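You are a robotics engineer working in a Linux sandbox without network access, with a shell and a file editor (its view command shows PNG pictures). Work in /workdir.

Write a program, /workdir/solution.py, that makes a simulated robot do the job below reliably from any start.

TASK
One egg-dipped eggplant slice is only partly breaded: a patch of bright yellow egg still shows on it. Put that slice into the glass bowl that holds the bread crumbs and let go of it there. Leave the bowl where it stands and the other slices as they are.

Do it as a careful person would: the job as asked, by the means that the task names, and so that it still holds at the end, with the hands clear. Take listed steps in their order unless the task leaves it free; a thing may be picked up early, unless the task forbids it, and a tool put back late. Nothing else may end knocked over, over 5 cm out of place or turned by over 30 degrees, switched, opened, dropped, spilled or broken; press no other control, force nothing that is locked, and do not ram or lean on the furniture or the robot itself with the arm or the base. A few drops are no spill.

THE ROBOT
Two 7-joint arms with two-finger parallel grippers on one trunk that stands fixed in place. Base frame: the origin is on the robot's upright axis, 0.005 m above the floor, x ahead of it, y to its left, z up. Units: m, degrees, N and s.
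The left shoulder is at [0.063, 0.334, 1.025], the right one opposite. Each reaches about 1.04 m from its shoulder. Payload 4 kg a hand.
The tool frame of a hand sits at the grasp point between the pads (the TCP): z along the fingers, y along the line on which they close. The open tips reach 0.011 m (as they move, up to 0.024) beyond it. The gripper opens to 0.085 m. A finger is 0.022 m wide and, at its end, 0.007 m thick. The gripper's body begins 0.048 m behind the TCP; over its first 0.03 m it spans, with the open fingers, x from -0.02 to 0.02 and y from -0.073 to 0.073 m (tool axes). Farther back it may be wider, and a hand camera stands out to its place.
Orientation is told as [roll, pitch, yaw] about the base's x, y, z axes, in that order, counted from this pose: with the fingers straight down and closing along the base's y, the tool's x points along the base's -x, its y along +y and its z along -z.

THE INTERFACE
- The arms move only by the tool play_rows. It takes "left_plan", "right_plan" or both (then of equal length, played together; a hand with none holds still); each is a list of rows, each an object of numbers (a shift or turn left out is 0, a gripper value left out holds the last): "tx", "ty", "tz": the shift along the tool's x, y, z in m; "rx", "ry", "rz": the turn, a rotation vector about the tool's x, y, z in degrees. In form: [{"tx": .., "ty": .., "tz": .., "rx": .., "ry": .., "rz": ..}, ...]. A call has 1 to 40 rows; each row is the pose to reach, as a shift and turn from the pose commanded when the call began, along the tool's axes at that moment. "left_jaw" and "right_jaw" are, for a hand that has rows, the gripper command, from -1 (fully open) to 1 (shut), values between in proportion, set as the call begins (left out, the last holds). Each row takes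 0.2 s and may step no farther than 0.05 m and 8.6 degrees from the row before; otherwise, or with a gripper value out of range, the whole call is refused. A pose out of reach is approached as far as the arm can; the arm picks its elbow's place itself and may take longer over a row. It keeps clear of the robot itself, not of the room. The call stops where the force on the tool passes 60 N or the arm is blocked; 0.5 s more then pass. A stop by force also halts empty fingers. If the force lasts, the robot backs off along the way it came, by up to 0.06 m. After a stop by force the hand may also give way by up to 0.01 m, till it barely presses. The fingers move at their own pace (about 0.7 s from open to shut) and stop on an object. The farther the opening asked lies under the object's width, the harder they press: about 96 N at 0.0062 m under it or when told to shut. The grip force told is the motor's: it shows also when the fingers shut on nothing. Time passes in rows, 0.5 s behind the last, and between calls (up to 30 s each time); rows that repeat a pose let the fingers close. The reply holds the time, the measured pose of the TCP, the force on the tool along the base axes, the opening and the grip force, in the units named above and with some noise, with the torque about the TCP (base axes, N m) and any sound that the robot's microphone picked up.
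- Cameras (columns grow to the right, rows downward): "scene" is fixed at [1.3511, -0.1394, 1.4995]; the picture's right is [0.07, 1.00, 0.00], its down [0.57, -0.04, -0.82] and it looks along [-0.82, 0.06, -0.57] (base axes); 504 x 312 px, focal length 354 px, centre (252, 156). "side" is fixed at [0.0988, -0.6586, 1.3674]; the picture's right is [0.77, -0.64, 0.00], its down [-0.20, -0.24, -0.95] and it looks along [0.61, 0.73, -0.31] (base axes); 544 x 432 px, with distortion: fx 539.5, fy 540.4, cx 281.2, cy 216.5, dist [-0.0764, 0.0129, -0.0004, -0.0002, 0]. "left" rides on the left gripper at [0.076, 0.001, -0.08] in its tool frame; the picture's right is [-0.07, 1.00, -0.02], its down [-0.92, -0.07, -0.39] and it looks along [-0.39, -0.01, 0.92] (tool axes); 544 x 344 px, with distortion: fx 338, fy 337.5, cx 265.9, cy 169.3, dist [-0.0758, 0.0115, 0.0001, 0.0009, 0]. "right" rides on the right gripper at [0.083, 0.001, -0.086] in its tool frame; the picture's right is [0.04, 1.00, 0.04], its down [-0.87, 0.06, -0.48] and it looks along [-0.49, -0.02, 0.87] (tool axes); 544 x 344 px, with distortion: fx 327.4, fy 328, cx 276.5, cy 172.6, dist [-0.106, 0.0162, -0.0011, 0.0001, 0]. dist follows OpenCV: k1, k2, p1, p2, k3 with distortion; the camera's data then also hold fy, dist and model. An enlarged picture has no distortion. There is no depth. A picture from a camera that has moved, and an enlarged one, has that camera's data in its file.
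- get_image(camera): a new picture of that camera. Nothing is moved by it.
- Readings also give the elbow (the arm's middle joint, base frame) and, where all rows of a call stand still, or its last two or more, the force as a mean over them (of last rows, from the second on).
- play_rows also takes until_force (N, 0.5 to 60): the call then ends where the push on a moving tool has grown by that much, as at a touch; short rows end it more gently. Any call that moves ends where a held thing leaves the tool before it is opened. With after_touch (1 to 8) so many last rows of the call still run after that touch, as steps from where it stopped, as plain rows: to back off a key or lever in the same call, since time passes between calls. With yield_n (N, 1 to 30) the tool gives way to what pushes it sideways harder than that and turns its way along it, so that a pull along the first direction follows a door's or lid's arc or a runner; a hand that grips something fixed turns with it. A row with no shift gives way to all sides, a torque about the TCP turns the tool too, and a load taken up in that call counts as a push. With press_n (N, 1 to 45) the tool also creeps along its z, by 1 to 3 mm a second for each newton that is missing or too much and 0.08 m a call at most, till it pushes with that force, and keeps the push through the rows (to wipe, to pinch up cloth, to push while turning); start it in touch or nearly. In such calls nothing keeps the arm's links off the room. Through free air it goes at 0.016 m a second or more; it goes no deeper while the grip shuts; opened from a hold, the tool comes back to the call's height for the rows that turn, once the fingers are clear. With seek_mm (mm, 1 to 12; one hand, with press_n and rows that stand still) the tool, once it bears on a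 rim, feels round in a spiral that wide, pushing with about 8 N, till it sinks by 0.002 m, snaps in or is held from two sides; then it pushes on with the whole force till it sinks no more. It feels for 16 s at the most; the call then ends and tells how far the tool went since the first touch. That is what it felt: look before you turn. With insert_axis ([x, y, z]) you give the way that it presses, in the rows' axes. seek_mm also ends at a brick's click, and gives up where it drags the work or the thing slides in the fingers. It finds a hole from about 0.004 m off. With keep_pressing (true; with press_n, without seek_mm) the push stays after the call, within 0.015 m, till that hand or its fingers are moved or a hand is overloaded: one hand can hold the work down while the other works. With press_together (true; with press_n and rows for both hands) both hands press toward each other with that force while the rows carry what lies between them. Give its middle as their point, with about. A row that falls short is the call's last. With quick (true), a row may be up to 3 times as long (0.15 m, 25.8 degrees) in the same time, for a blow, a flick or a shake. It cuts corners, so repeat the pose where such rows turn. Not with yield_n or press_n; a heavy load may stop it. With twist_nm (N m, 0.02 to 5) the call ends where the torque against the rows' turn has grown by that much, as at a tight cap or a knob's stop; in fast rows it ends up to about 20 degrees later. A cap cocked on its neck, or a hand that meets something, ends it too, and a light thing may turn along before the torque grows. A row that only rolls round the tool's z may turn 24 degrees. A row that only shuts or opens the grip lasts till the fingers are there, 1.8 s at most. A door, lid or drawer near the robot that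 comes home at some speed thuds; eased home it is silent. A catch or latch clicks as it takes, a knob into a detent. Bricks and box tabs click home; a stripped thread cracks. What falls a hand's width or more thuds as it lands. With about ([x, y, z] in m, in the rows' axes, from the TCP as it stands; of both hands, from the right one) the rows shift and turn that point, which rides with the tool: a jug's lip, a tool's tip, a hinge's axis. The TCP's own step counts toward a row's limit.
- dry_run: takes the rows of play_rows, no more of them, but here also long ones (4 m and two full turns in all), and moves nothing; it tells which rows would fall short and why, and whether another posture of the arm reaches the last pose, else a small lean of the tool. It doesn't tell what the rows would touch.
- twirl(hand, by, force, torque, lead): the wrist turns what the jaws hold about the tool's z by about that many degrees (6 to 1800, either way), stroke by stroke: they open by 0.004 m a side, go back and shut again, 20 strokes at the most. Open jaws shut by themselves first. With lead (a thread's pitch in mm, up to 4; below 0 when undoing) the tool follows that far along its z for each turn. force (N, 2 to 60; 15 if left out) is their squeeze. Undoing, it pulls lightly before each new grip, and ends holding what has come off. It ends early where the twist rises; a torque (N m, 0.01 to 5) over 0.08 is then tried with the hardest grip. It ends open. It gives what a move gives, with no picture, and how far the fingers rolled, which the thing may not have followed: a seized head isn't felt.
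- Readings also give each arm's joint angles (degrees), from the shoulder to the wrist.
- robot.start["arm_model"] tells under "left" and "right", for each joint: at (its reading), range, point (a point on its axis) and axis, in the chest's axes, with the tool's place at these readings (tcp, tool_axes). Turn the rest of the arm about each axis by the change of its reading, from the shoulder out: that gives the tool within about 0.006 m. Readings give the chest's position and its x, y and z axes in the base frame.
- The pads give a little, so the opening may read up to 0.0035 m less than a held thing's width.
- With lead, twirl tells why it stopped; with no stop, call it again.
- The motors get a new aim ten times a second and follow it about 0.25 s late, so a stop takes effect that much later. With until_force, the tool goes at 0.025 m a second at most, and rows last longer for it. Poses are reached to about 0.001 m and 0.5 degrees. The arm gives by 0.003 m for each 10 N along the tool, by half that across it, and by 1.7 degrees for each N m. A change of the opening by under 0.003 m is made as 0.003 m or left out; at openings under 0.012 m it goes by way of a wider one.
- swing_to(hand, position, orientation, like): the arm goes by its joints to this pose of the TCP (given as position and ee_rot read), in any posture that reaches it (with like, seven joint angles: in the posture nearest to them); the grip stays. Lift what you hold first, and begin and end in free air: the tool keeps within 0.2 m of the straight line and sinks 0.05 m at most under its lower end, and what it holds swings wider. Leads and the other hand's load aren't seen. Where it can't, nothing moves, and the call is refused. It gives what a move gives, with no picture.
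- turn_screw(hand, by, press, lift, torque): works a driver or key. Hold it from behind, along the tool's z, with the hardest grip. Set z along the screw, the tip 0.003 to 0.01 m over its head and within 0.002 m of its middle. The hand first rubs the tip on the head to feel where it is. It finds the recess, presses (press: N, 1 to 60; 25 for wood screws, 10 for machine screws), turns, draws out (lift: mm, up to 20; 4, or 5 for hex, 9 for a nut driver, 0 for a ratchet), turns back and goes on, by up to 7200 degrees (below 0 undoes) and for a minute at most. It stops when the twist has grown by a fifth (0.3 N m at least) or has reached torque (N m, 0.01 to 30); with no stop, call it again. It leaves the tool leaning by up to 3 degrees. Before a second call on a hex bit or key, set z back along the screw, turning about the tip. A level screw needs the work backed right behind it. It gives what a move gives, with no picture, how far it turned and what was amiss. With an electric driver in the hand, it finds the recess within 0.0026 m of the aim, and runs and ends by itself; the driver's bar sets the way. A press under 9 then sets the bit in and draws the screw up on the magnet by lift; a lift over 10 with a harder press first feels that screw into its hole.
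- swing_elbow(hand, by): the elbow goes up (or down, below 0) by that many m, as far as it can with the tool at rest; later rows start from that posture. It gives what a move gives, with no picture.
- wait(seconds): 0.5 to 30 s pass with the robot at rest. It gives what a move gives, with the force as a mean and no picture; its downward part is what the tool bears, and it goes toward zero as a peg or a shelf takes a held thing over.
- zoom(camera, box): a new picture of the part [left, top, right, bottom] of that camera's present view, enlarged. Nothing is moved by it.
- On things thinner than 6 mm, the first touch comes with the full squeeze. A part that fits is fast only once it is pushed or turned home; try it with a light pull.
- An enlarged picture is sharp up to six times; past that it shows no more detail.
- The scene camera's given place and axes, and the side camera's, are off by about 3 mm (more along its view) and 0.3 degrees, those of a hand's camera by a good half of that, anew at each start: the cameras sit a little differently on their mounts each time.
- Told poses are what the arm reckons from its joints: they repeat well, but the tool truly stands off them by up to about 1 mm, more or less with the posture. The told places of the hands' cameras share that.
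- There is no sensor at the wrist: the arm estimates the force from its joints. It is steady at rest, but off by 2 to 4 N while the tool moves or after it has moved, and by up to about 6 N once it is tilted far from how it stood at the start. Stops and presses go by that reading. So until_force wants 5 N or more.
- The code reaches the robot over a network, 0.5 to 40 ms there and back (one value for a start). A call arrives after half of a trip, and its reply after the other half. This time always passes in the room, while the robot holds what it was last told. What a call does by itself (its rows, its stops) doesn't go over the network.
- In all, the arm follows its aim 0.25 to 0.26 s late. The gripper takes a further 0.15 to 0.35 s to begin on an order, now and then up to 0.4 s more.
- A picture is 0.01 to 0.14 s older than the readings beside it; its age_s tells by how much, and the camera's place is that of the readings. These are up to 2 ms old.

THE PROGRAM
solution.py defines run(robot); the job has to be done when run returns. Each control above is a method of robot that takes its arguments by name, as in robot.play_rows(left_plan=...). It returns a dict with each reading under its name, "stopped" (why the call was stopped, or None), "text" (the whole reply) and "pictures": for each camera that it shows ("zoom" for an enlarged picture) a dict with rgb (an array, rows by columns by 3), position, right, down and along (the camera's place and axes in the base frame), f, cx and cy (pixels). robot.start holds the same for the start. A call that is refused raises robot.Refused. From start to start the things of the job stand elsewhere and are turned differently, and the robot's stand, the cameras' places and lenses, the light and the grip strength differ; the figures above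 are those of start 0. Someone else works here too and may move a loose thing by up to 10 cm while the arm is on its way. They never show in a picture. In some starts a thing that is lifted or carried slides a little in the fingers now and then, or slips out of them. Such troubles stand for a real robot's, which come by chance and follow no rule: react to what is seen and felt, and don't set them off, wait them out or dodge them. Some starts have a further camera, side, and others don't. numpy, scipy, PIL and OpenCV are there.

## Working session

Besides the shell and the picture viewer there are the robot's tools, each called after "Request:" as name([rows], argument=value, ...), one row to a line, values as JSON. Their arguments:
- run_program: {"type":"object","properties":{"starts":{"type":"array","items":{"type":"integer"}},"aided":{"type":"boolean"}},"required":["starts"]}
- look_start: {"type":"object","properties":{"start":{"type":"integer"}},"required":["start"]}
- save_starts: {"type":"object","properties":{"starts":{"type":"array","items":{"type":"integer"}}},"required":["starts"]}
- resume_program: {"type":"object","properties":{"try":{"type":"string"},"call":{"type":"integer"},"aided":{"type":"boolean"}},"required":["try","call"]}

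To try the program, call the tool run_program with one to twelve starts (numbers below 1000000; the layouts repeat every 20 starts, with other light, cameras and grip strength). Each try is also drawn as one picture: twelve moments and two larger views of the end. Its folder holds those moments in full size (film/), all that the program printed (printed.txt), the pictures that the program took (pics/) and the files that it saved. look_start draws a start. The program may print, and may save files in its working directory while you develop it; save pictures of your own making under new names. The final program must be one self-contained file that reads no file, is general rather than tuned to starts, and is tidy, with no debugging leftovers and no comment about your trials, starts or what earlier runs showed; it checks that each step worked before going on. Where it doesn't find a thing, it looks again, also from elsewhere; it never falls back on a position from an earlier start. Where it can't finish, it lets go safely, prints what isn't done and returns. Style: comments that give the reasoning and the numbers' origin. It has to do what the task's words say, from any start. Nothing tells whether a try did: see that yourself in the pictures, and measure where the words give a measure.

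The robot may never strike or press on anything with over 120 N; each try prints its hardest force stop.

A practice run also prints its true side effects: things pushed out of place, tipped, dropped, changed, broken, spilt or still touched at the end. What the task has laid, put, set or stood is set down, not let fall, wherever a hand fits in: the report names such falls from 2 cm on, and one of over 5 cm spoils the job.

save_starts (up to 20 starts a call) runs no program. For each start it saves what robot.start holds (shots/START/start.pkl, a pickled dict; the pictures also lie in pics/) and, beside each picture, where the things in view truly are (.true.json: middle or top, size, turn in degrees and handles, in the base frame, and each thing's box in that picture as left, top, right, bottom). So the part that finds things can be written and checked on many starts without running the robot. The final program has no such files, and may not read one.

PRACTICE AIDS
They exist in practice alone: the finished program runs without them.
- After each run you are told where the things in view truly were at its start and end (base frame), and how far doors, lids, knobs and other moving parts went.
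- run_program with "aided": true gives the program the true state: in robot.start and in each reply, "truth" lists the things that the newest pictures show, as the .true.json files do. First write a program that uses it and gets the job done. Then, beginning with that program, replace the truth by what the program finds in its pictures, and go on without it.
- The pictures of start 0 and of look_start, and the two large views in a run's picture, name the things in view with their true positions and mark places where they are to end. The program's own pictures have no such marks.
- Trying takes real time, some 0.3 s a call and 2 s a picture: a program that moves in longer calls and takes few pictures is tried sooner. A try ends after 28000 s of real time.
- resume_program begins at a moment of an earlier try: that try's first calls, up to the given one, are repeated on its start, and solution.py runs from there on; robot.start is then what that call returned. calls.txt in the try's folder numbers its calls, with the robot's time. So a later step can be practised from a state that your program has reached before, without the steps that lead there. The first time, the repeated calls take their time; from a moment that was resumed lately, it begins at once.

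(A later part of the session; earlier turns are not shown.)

View /workdir/tmp/m_scene0.png

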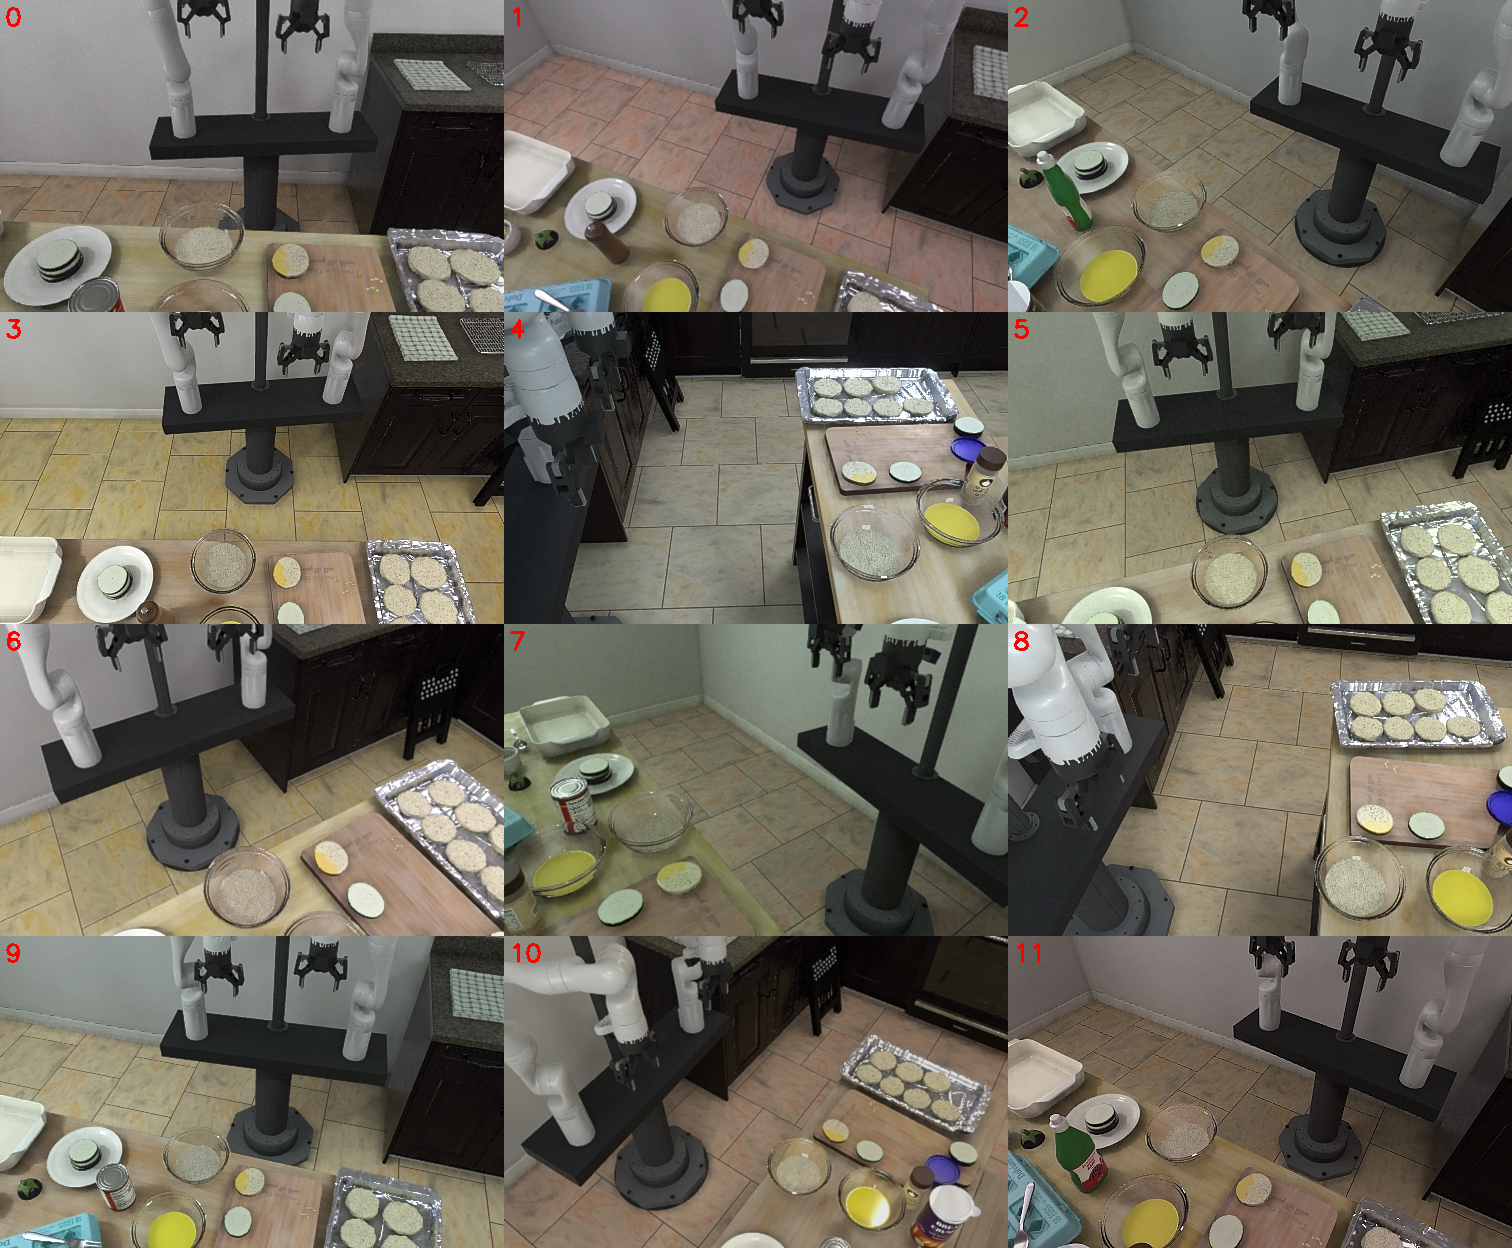

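View /workdir/tmp/m_scene1.png

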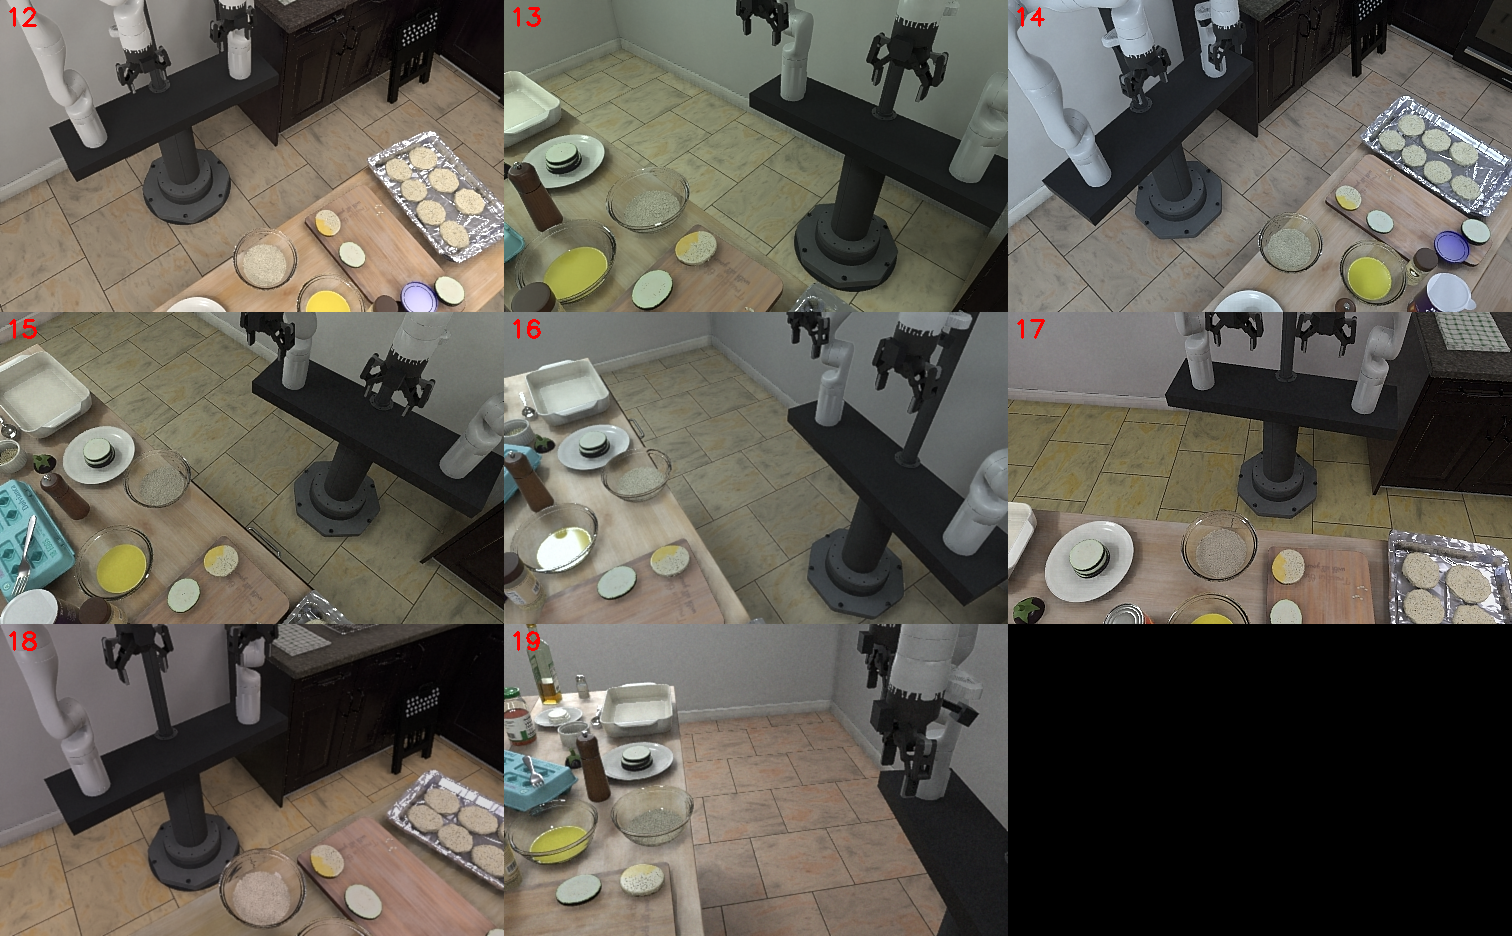

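View /workdir/tmp/m_side0.png

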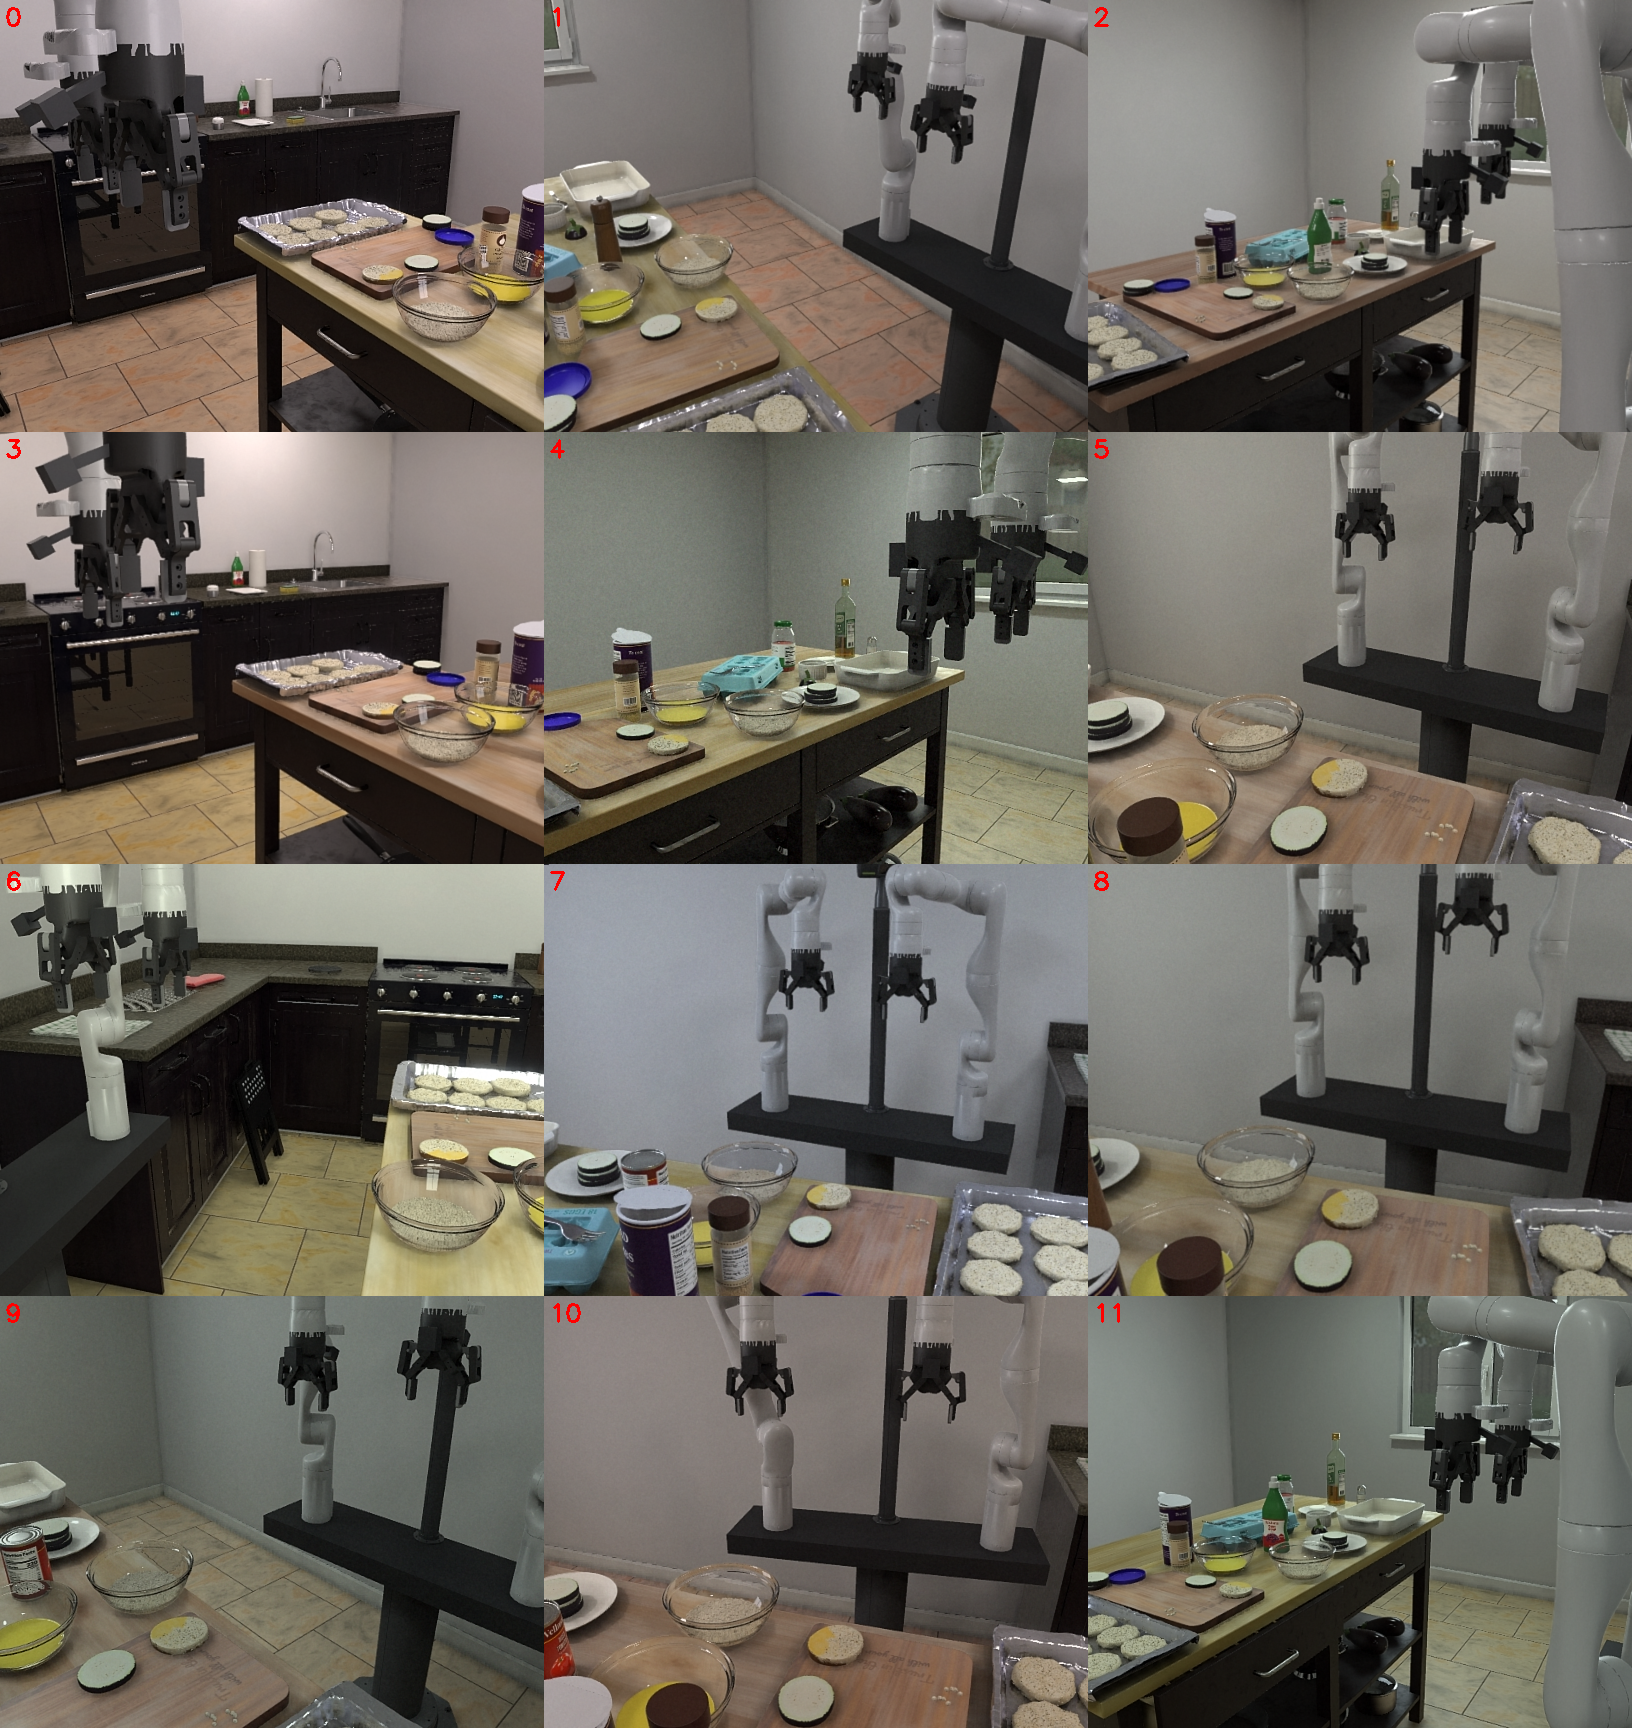

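View /workdir/tmp/m_side1.png

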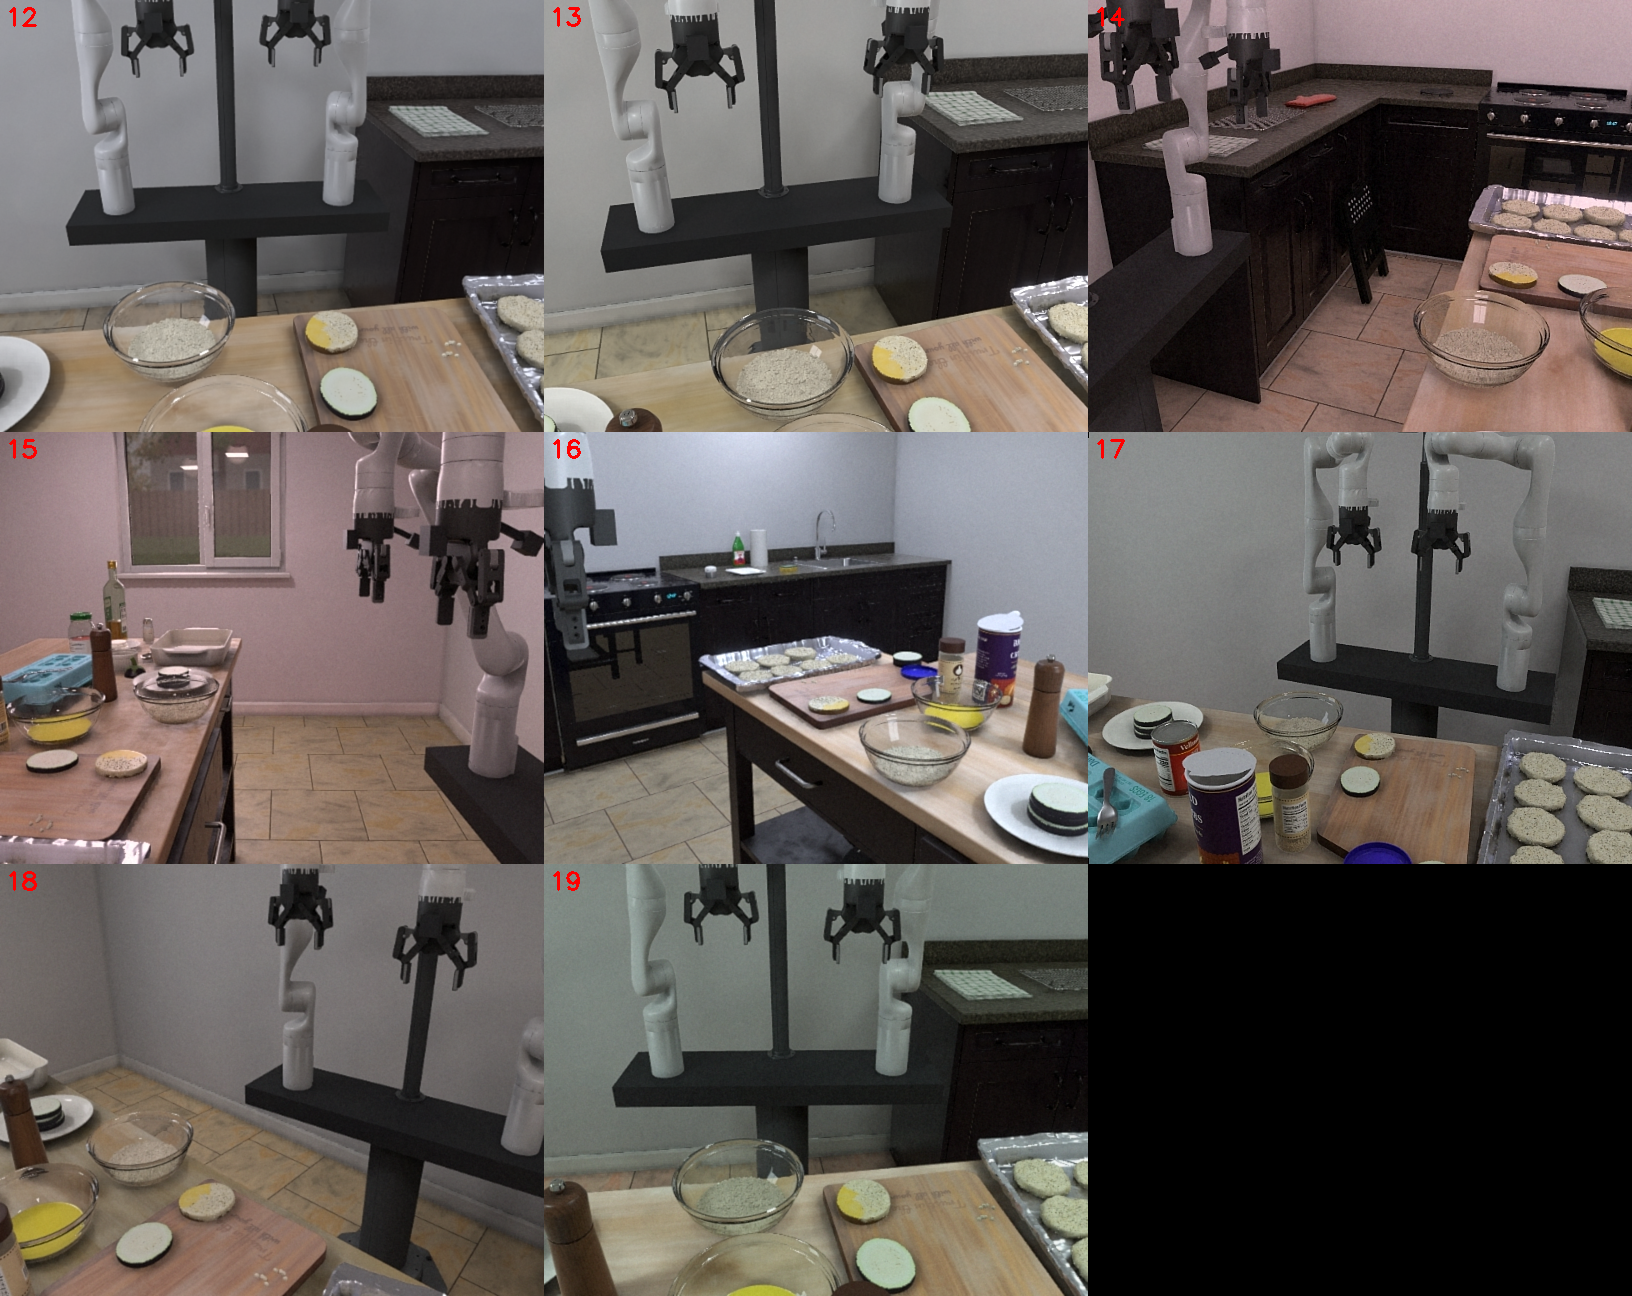

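```bash
cd /workdir; cat > solution.py <<'EOF'
import pickle
import numpy as np
from scipy.spatial.transform import Rotation as Rot
R0=np.diag([-1.,1,-1])
def rot_of(e): return Rot.from_euler('xyz',e,degrees=True).as_matrix()@R0
def eul_of(R): return Rot.from_matrix(R@R0).as_euler('xyz',degrees=True).tolist()
def att(az,tilt): return Rot.from_euler('ZYZ',[az,-tilt,180],degrees=True).as_matrix()@R0
def run(robot):
    log=[]
    def keep(n,r):
        log.append((n,r)); print('==',n); print(r['text']); print([k for k in r], list(r.get('pictures',{}))); return r
    keep('start',robot.start)
    T={t['name']:t for t in robot.start['truth']}
    s=np.array(T['egg-dipped eggplant slice']['centre']); b=np.array(T['crumb bowl']['top'])
    r=keep('swingL',robot.swing_to(hand='left',position=[0.55,0.15,1.2],orientation=eul_of(att(0,0))))
    # the right camera looks at the left hand from its side
    R=Rot.from_euler('ZYZ',[90,-100,180],degrees=True).as_matrix()@R0
    try:
        r=keep('swingR',robot.swing_to(hand='right',position=[0.55,-0.15,1.22],orientation=eul_of(R)))
        keep('grip_side',robot.get_image(camera='right'))
        keep('grip_side_zoom',robot.zoom(camera='right',box=[150,40,400,280]))
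        r=keep('swingL',robot.swing_to(hand='left',position=[0.55,0.15,1.2],orientation=eul_of(att(90,0))))
        keep('grip_front_zoom',robot.zoom(camera='right',box=[150,40,400,280]))
    except robot.Refused as e: print('refused',e)
    r=keep('swingR',robot.swing_to(hand='right',position=[0.70,-0.25,1.2],orientation=eul_of(att(5,45))))
    r=keep('swingL',robot.swing_to(hand='left',position=[0.72,0.05,1.2],orientation=eul_of(att(-20,45))))
    keep('surveyL',robot.get_image(camera='left'))
    keep('surveyR',robot.get_image(camera='right'))
    r=keep('swingR',robot.swing_to(hand='right',position=[b[0]-0.03,b[1],1.05],orientation=eul_of(att(10,40))))
    keep('bowlR',robot.get_image(camera='right'))
    keep('sidez',robot.zoom(camera='side',box=[360,240,510,360]))
    r=keep('swingR',robot.swing_to(hand='right',position=[0.60,-0.35,1.2],orientation=eul_of(att(5,45))))
    r=keep('swingL',robot.swing_to(hand='left',position=[s[0]-0.04,s[1]+0.02,1.0],orientation=eul_of(att(-25,45))))
    keep('sliceL',robot.get_image(camera='left'))
    keep('dry',robot.dry_run(left_plan=[{'tz':0.01*i} for i in range(1,12)]))
    pickle.dump(log,open('log.pkl','wb'))
EOF
```

```text
(no output)
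```

Request:
run_program(starts=[0], aided=true)

```text
start 0: the program ran to its end; ended at 26 s after 13 calls; force stops 0; side effects: none; picture: runs/002_start0/film.png
truly, at the start (base frame, m): egg-dipped eggplant slice middle [0.89, -0.026, 0.921], turned 62.0 degrees; crumb bowl top [0.835, -0.204, 0.9], turned 2.0 degrees
truly, at the end (base frame, m): egg-dipped eggplant slice middle [0.89, -0.026, 0.921], turned 62.0 degrees; crumb bowl top [0.835, -0.204, 0.9], turned 2.0 degrees; raw eggplant slice middle [1.001, -0.041, 0.92], turned 0.0 degrees; glass crumb bowl middle [0.835, -0.204, 0.93], turned 2.0 degrees; wooden cutting board middle [1.059, 0.021, 0.905], turned -8.0 degrees; far cart drawer middle [0.966, -0.016, 0.758], slid to 0.0 (shut 0.0, open 0.28); glass egg bowl middle [1.04, -0.202, 0.93], turned -7.0 degrees; breaded eggplant slice middle [0.902, 0.261, 0.906], turned -2.0 degrees; breaded eggplant slice middle [0.982, 0.244, 0.905], turned -8.0 degrees; brown jar cap middle [1.131, -0.127, 1.022], turned -3.0 degrees; garlic powder jar middle [1.131, -0.127, 0.962], turned -3.0 degrees; breaded eggplant slice middle [1.066, 0.228, 0.905], turned -6.0 degrees; blue canister lid middle [1.197, 0.006, 0.92], turned -8.0 degrees; foil-lined baking pan middle [1.035, 0.291, 0.91], turned -8.0 degrees; breaded eggplant slice middle [0.916, 0.351, 0.905], turned -8.0 degrees; breaded eggplant slice middle [1.012, 0.338, 0.905], turned -6.0 degrees
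truly, parts that move: far cart drawer slides from 0 (shut) to 280 (open) mm: 0 at the start, 0 to 0 on the way, 0 at the end; foil seal turns from 0 (shut) to 150 (open) degrees: 12 at the start, 12 to 12 on the way, 12 at the end
ed', 'text', 'taken', 'truth', 'pictures'] ['right']
== sidez
3.52 times; it has an f, cx and cy of its own
['stopped', 'text', '3.52 times; it has an f, cx and cy of its own', 'truth', 'pictures'] ['zoom']
== swingR
time: 24.0
left_position: [0.7203, 0.0495, 1.1996]
left_ee_rot: [0.1, 44.8, 160.0]
left_force: [0.5, -1.6, -0.8]
left_torque: [0.18, 0.02, -0.08]
left_grip_width: 0.0851
left_finger_force: 0.0
left_joint angles: [23.2, 26.2, -1.6, 60.7, 4.9, 48.4, -6.1]
left_elbow: [0.233, 0.2621, 1.402]
right_position: [0.5998, -0.35, 1.2001]
right_ee_rot: [-0.1, 45.1, -174.9]
right_force: [0.4, -1.2, -0.4]
right_torque: [0.27, -0.35, 0.1]
right_grip_width: 0.0851
right_finger_force: 0.0
right_joint angles: [-8.7, 1.5, -1.4, 93.4, -13.4, 41.5, 18.9]
right_elbow: [0.0701, -0.337, 1.4449]
chest position: [-0.0, -0.0001, 1.0248]
chest axes: [[1.0, -0.0001, 0.0], [0.0001, 1.0, 0.0], [0.0, 0.0, 1.0]]
['stopped', 'text', 'time', 'left_position', 'left_ee_rot', 'left_force', 'left_torque', 'left_grip_width', 'left_finger_force', 'left_joint angles', 'left_elbow', 'right_position', 'right_ee_rot', 'right_force', 'right_torque', 'right_grip_width', 'right_finger_force', 'right_joint angles', 'right_elbow', 'chest position', 'chest axes', 'truth', 'pictures'] []
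== swingL
time: 25.8
left_position: [0.8501, -0.006, 0.9993]
left_ee_rot: [0.0, 44.9, 155.2]
left_force: [-1.0, -3.2, 0.1]
left_torque: [0.22, 0.11, 0.22]
left_grip_width: 0.0851
left_finger_force: 0.1
left_joint angles: [21.8, 52.2, -1.3, 49.5, -1.5, 33.4, 3.4]
left_elbow: [0.3711, 0.2109, 1.2829]
right_position: [0.5999, -0.3502, 1.2]
right_ee_rot: [-0.1, 45.0, -174.9]
right_force: [0.7, -1.3, -0.2]
right_torque: [0.27, -0.32, 0.13]
right_grip_width: 0.0851
right_finger_force: 0.2
right_joint angles: [-8.7, 1.5, -1.4, 93.4, -13.4, 41.5, 19.0]
right_elbow: [0.0701, -0.337, 1.4449]
chest position: [-0.0, -0.0001, 1.0248]
chest axes: [[1.0, 0.0, 0.0], [0.0, 1.0, 0.0], [0.0, 0.0, 1.0]]
['stopped', 'text', 'time', 'left_position', 'left_ee_rot', 'left_force', 'left_torque', 'left_grip_width', 'left_finger_force', 'left_joint angles', 'left_elbow', 'right_position', 'right_ee_rot', 'right_force', 'right_torque', 'right_grip_width', 'right_finger_force', 'right_joint angles', 'right_elbow', 'chest position', 'chest axes', 'truth', 'pictures'] []
== sliceL
taken
['stopped', 'text', 'taken', 'truth', 'pictures'] ['left']
== dry
every row is in reach
['stopped', 'text', 'every row is in reach', 'truth', 'pictures'] []
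```

```bash
cd /workdir; ls -R runs/002_start0; cat runs/002_start0/calls.txt; python3 -c "
import pickle
L=pickle.load(open('runs/002_start0/log.pkl','rb'))
seen=set()
for n,r in L:
    for t in r['truth']:
        k=(t['name'],str(t.get('centre')))
        if k not in seen: seen.add(k); print(n,t)
"
```

```text
runs/002_start0:
calls.txt
film
film.png
log.pkl
pics
printed.txt
solution.py

runs/002_start0/film:
00_0s.png
01_0s.png
02_9s.png
03_9s.png
04_9s.png
05_16s.png
06_16s.png
07_22s.png
08_22s.png
09_22s.png
10_26s.png
11_26s.png

runs/002_start0/pics:
000_left.json
000_left.png
000_right.json
000_right.png
000_scene.json
000_scene.png
000_side.json
000_side.png
007_left.json
007_left.png
008_right.json
008_right.png
011_right.json
011_right.png
012_zoom.json
012_zoom.png
015_left.json
015_left.png
1 8.7 s swing_to
2 15.7 s swing_to
3 19.8 s swing_to
4 19.8 s get_image
5 19.8 s get_image
6 21.6 s swing_to
7 21.7 s get_image
8 21.7 s zoom
9 24.0 s swing_to
10 25.8 s swing_to
11 25.8 s get_image
12 25.9 s dry_run
start {'name': 'egg-dipped eggplant slice', 'centre': [0.89, -0.026, 0.921], 'size': [0.073, 0.084, 0.012], 'yaw': 62.0, 'tilt': 0, 'foot_top_z': [0.915, 0.927]}
start {'name': 'crumb bowl', 'top': [0.835, -0.204, 0.9], 'size': [0.075, 0.075], 'yaw': 2.0}
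swingR {'name': 'glass crumb bowl', 'centre': [0.835, -0.204, 0.93], 'size': [0.174, 0.172, 0.07], 'yaw': 2.0, 'tilt': 0, 'foot_top_z': [0.895, 0.965]}
swingR {'name': 'raw eggplant slice', 'centre': [0.852, -0.497, 0.931], 'size': [0.077, 0.076, 0.012], 'yaw': 93.0, 'tilt': 0, 'foot_top_z': [0.925, 0.937]}
swingR {'name': 'raw eggplant slice', 'centre': [0.856, -0.495, 0.919], 'size': [0.082, 0.078, 0.012], 'yaw': 43.0, 'tilt': 0, 'foot_top_z': [0.913, 0.925]}
swingR {'name': 'can of tomatoes', 'centre': [1.004, -0.363, 0.95], 'size': [0.075, 0.075, 0.11], 'yaw': 118.0, 'tilt': 0, 'foot_top_z': [0.895, 1.005]}
swingR {'name': 'raw eggplant slice', 'centre': [0.854, -0.496, 0.907], 'size': [0.087, 0.083, 0.012], 'yaw': -7.0, 'tilt': 0, 'foot_top_z': [0.901, 0.913]}
swingR {'name': 'white slice plate', 'centre': [0.854, -0.496, 0.905], 'size': [0.2, 0.197, 0.02], 'yaw': -7.0, 'tilt': 0, 'foot_top_z': [0.895, 0.915]}
swingR {'name': 'glass egg bowl', 'centre': [1.04, -0.202, 0.93], 'size': [0.174, 0.172, 0.07], 'yaw': -7.0, 'tilt': 0, 'foot_top_z': [0.895, 0.965]}
swingL {'name': 'breaded eggplant slice', 'centre': [0.902, 0.261, 0.906], 'size': [0.088, 0.082, 0.015], 'yaw': -2.0, 'tilt': 0, 'foot_top_z': [0.898, 0.913]}
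swingL {'name': 'raw eggplant slice', 'centre': [1.001, -0.041, 0.92], 'size': [0.079, 0.067, 0.01], 'yaw': 0.0, 'tilt': 0, 'foot_top_z': [0.915, 0.925]}
swingL {'name': 'wooden cutting board', 'centre': [1.059, 0.021, 0.905], 'size': [0.437, 0.242, 0.02], 'yaw': -8.0, 'tilt': 0, 'foot_top_z': [0.895, 0.915]}
swingL {'name': 'breaded eggplant slice', 'centre': [0.982, 0.244, 0.905], 'size': [0.078, 0.085, 0.013], 'yaw': -8.0, 'tilt': 0, 'foot_top_z': [0.898, 0.911]}
swingR {'name': 'brown jar cap', 'centre': [1.131, -0.127, 1.022], 'size': [0.054, 0.054, 0.022], 'yaw': -3.0, 'tilt': 0, 'foot_top_z': [1.011, 1.033]}
swingR {'name': 'garlic powder jar', 'centre': [1.131, -0.127, 0.962], 'size': [0.052, 0.052, 0.134], 'yaw': -3.0, 'tilt': 0, 'foot_top_z': [0.895, 1.028]}
swingR {'name': 'far cart drawer', 'centre': [0.966, -0.016, 0.758], 'handles': [[0.792, 0.005, 0.785]], 'moves': 'slides', 'axis': [-0.99, 0.12, 0.0], 'now': 0.0, 'shut_open': [0.0, 0.28]}
swingR {'name': 'foil seal', 'centre': [1.204, -0.197, 1.076], 'handles': [[1.249, -0.202, 1.088]], 'moves': 'turns', 'axis': [-0.12, -0.99, 0.0], 'pivot': [1.166, -0.192, 1.067], 'now': 12.0, 'shut_open': [0.0, 150.0]}
swingR {'name': 'bread crumb canister', 'centre': [1.196, -0.196, 0.981], 'size': [0.088, 0.087, 0.173], 'yaw': 26.0, 'tilt': 0, 'foot_top_z': [0.895, 1.067]}
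swingL {'name': 'breaded eggplant slice', 'centre': [1.066, 0.228, 0.905], 'size': [0.087, 0.087, 0.014], 'yaw': -6.0, 'tilt': 0, 'foot_top_z': [0.898, 0.912]}
swingL {'name': 'blue canister lid', 'centre': [1.197, 0.006, 0.92], 'size': [0.096, 0.093, 0.01], 'yaw': -8.0, 'tilt': 180, 'foot_top_z': [0.915, 0.925]}
swingL {'name': 'foil-lined baking pan', 'centre': [1.035, 0.291, 0.91], 'size': [0.4, 0.245, 0.03], 'yaw': -8.0, 'tilt': 0, 'foot_top_z': [0.895, 0.925], 'handles': [[0.848, 0.319, 0.922], [1.223, 0.263, 0.922]]}
swingL {'name': 'breaded eggplant slice', 'centre': [0.916, 0.351, 0.905], 'size': [0.088, 0.099, 0.013], 'yaw': -8.0, 'tilt': 0, 'foot_top_z': [0.898, 0.911]}
swingL {'name': 'breaded eggplant slice', 'centre': [1.012, 0.338, 0.905], 'size': [0.091, 0.093, 0.013], 'yaw': -6.0, 'tilt': 0, 'foot_top_z': [0.898, 0.911]}
```

View /workdir/runs/002_start0/film.png

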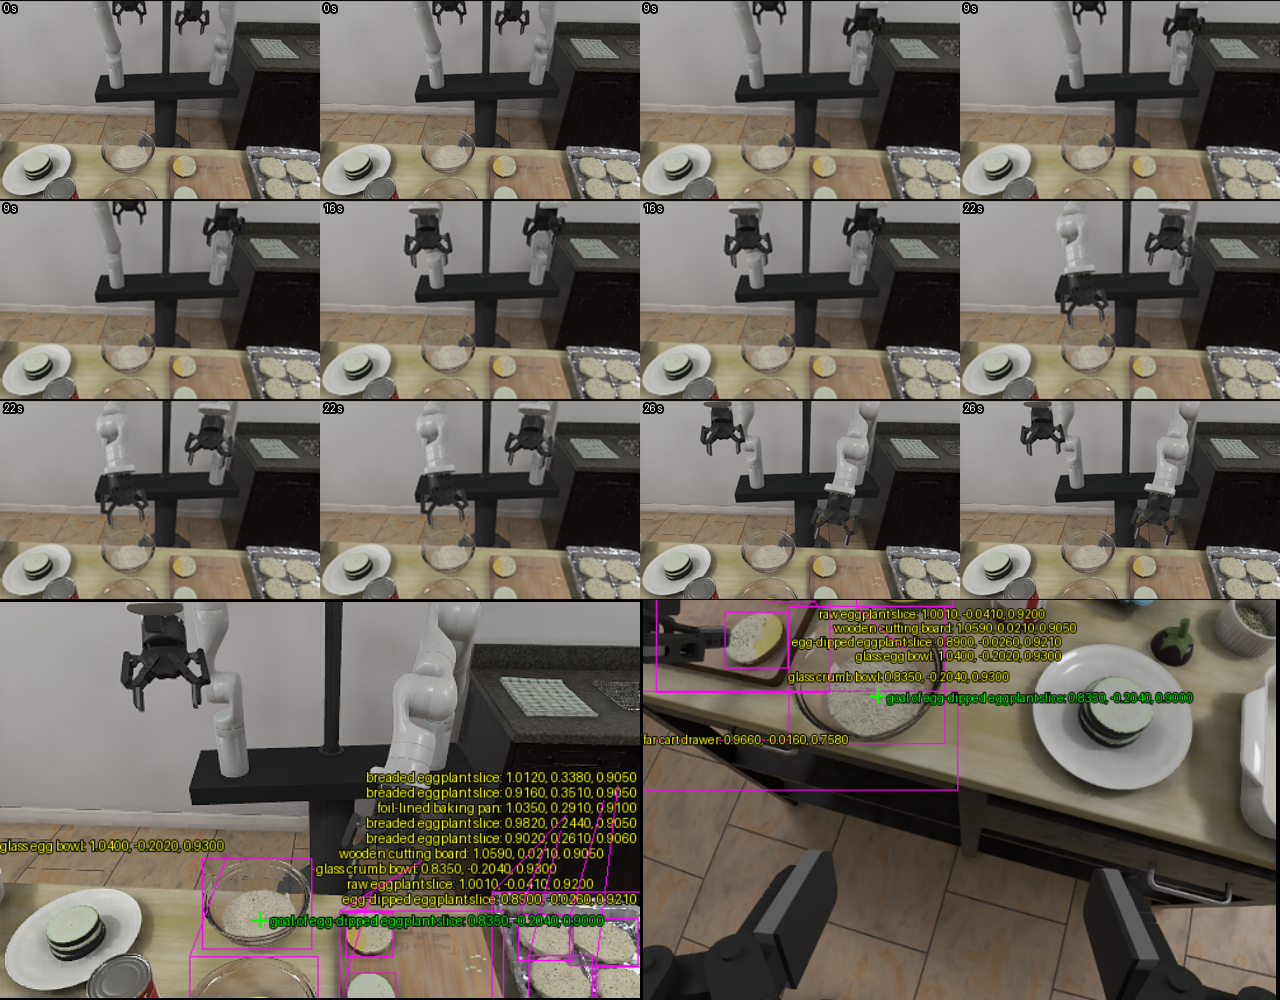

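```bash
cd /workdir; grep -i refused runs/002_start0/printed.txt; cat > mont.py <<'EOF'
import sys,cv2,numpy as np
def mont(ims,cols,out,scale=1):
    h=max(i.shape[0] for i in ims); w=max(i.shape[1] for i in ims)
    ims=[cv2.copyMakeBorder(i,0,h-i.shape[0],0,w-i.shape[1],0) for i in ims]
    while len(ims)%cols: ims.append(ims[0]*0)
    m=np.vstack([np.hstack(ims[j:j+cols]) for j in range(0,len(ims),cols)])
    if scale!=1: m=cv2.resize(m,None,fx=scale,fy=scale,interpolation=cv2.INTER_AREA if scale<1 else cv2.INTER_CUBIC)
    cv2.imwrite(out,m)
if __name__=='__main__':
    mont([cv2.imread(f) for f in sys.argv[3:]],int(sys.argv[1]),'/workdir/tmp/m.png',float(sys.argv[2]))
EOF
cd runs/002_start0/pics; python3 ../../../mont.py 2 1.2 007_left.png 008_right.png 011_right.png 015_left.png 012_zoom.png; cat 012_zoom.json; file 012_zoom.png
```

```text
refused it found no way there; nothing moved
{"position": [0.0988, -0.6586, 1.3674], "right": [0.7681, -0.6403, 0.0], "down": [-0.2005, -0.2405, -0.9497], "along": [0.6081, 0.7295, -0.3131], "f": 1901.1, "cx": -278.3, "cy": -81.5, "age_s": 0.065}bash: file: command not found
```

View /workdir/tmp/m.png

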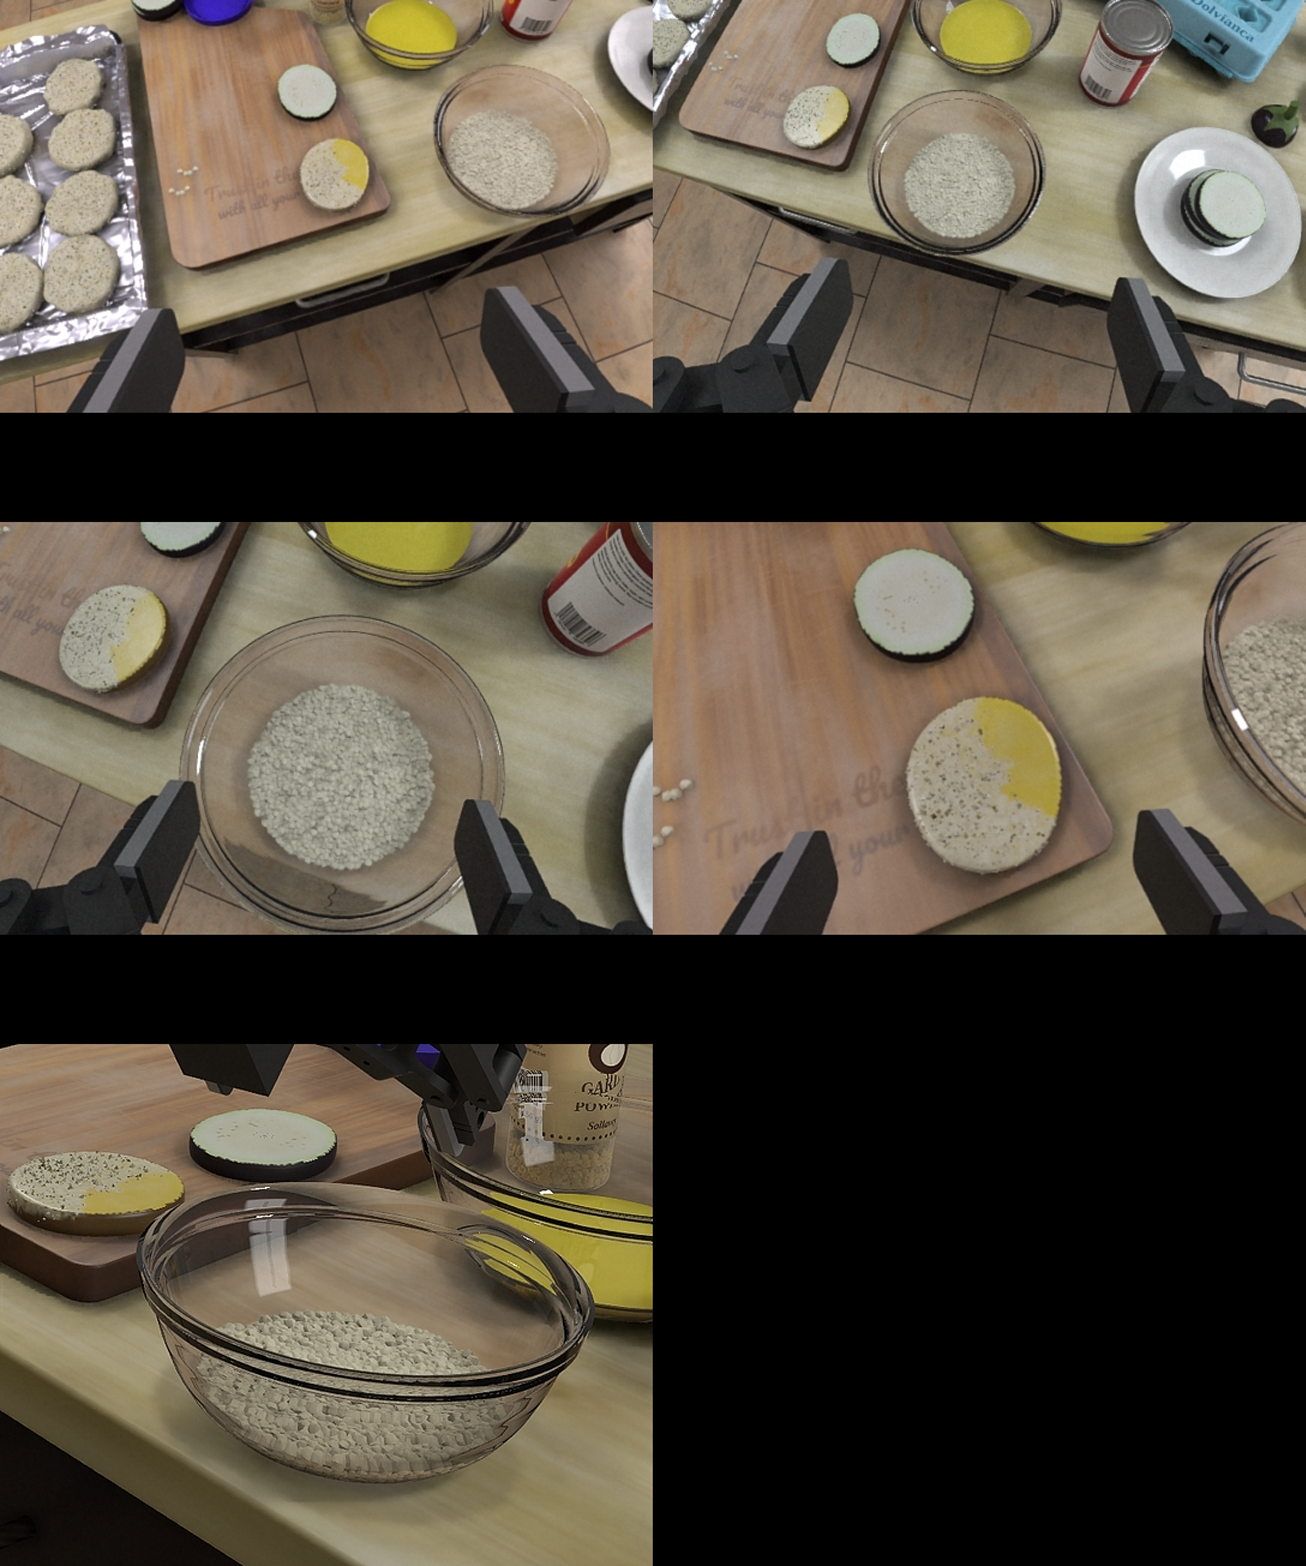

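```bash
cd /workdir; cat > solution.py <<'EOF'
import pickle
import numpy as np
from scipy.spatial.transform import Rotation as Rot
R0=np.diag([-1.,1,-1])
def rot_of(e): return Rot.from_euler('xyz',e,degrees=True).as_matrix()@R0
def eul_of(R): return Rot.from_matrix(R@R0).as_euler('xyz',degrees=True).tolist()
def att(az,tilt): return Rot.from_euler('ZYZ',[az,-tilt,180],degrees=True).as_matrix()@R0
def run(robot):
    log=[]
    def keep(n,r):
        log.append((n,r)); return r
    keep('start',robot.start)
    c=robot.start['pictures']['side']
    robot.swing_to(hand='right',position=[0.65,-0.6,1.2],orientation=eul_of(att(-20,40)))
    P=c['position']+0.95*np.array([0.55,0.83,-0.10])
    v=P+[0,0,0.06]-c['position']; v/=np.linalg.norm(v)
    z=np.array([0,0,-1.]); z-=v*(v@z); z/=np.linalg.norm(z)
    def shot(n):
        q=P+[0,0,0.08]-c['position']; u=c['cx']+c['f']*(q@c['right'])/(q@c['along']); w=c['cy']+c['f']*(q@c['down'])/(q@c['along'])
        keep(n+'_r',robot.wait(seconds=0.5))
        keep(n,robot.zoom(camera='side',box=[int(u-75),max(0,int(w-60)),int(u+75),max(0,int(w-60))+120]))
    R=np.c_[np.cross(-v,z),-v,z]
    robot.swing_to(hand='left',position=P.tolist(),orientation=eul_of(R)); shot('side85')
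    R=np.c_[v,np.cross(z,v),z]
    robot.swing_to(hand='left',position=P.tolist(),orientation=eul_of(R)); shot('front85')
    for w in (0.08,0.076,0.072):
        r=robot.play_rows(left_plan=[{}],left_jaw=1-2*w/0.085); print(w,r['left_grip_width'],r['left_finger_force'],r['time'],list(r['pictures']))
    shot('front72')
    r=robot.play_rows(left_plan=[{}],left_jaw=1); print(r['text'])
    shot('front0')
    pickle.dump(log,open('log.pkl','wb'))
EOF
```

```text
(no output)
```

Request:
run_program(starts=[0], aided=true)

```text
start 0: the program crashed; ended at 7 s after 2 calls; force stops 0; side effects: none; picture: runs/003_start0/film.png
truly, at the start (base frame, m): egg-dipped eggplant slice middle [0.89, -0.026, 0.921], turned 62.0 degrees; crumb bowl top [0.835, -0.204, 0.9], turned 2.0 degrees
truly, at the end (base frame, m): egg-dipped eggplant slice middle [0.89, -0.026, 0.921], turned 62.0 degrees; crumb bowl top [0.835, -0.204, 0.9], turned 2.0 degrees; raw eggplant slice middle [0.852, -0.497, 0.931], turned 93.0 degrees; raw eggplant slice middle [0.856, -0.495, 0.919], turned 43.0 degrees; raw eggplant slice middle [0.854, -0.496, 0.907], turned -7.0 degrees; white slice plate middle [0.854, -0.496, 0.905], turned -7.0 degrees; white baking dish middle [0.816, -0.809, 0.925], turned 83.0 degrees; eggplant stem end middle [0.981, -0.582, 0.921], turned 52.0 degrees
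Traceback (most recent call last):
  File "solution.py", line 23, in run
    robot.swing_to(hand='left',position=P.tolist(),orientation=eul_of(R)); shot('side85')
    ~~~~~~~~~~~~~~^^^^^^^^^^^^^^^^^^^^^^^^^^^^^^^^^^^^^^^^^^^^^^^^^^^^^^^
Refused: it found no way there; nothing moved
```

```bash
cd /workdir; sed -i 's/0.95\*np.array(\[0.55,0.83,-0.10\])/0.85*np.array([0.46,0.84,-0.28])/' solution.py
```

```text
(no output)
```

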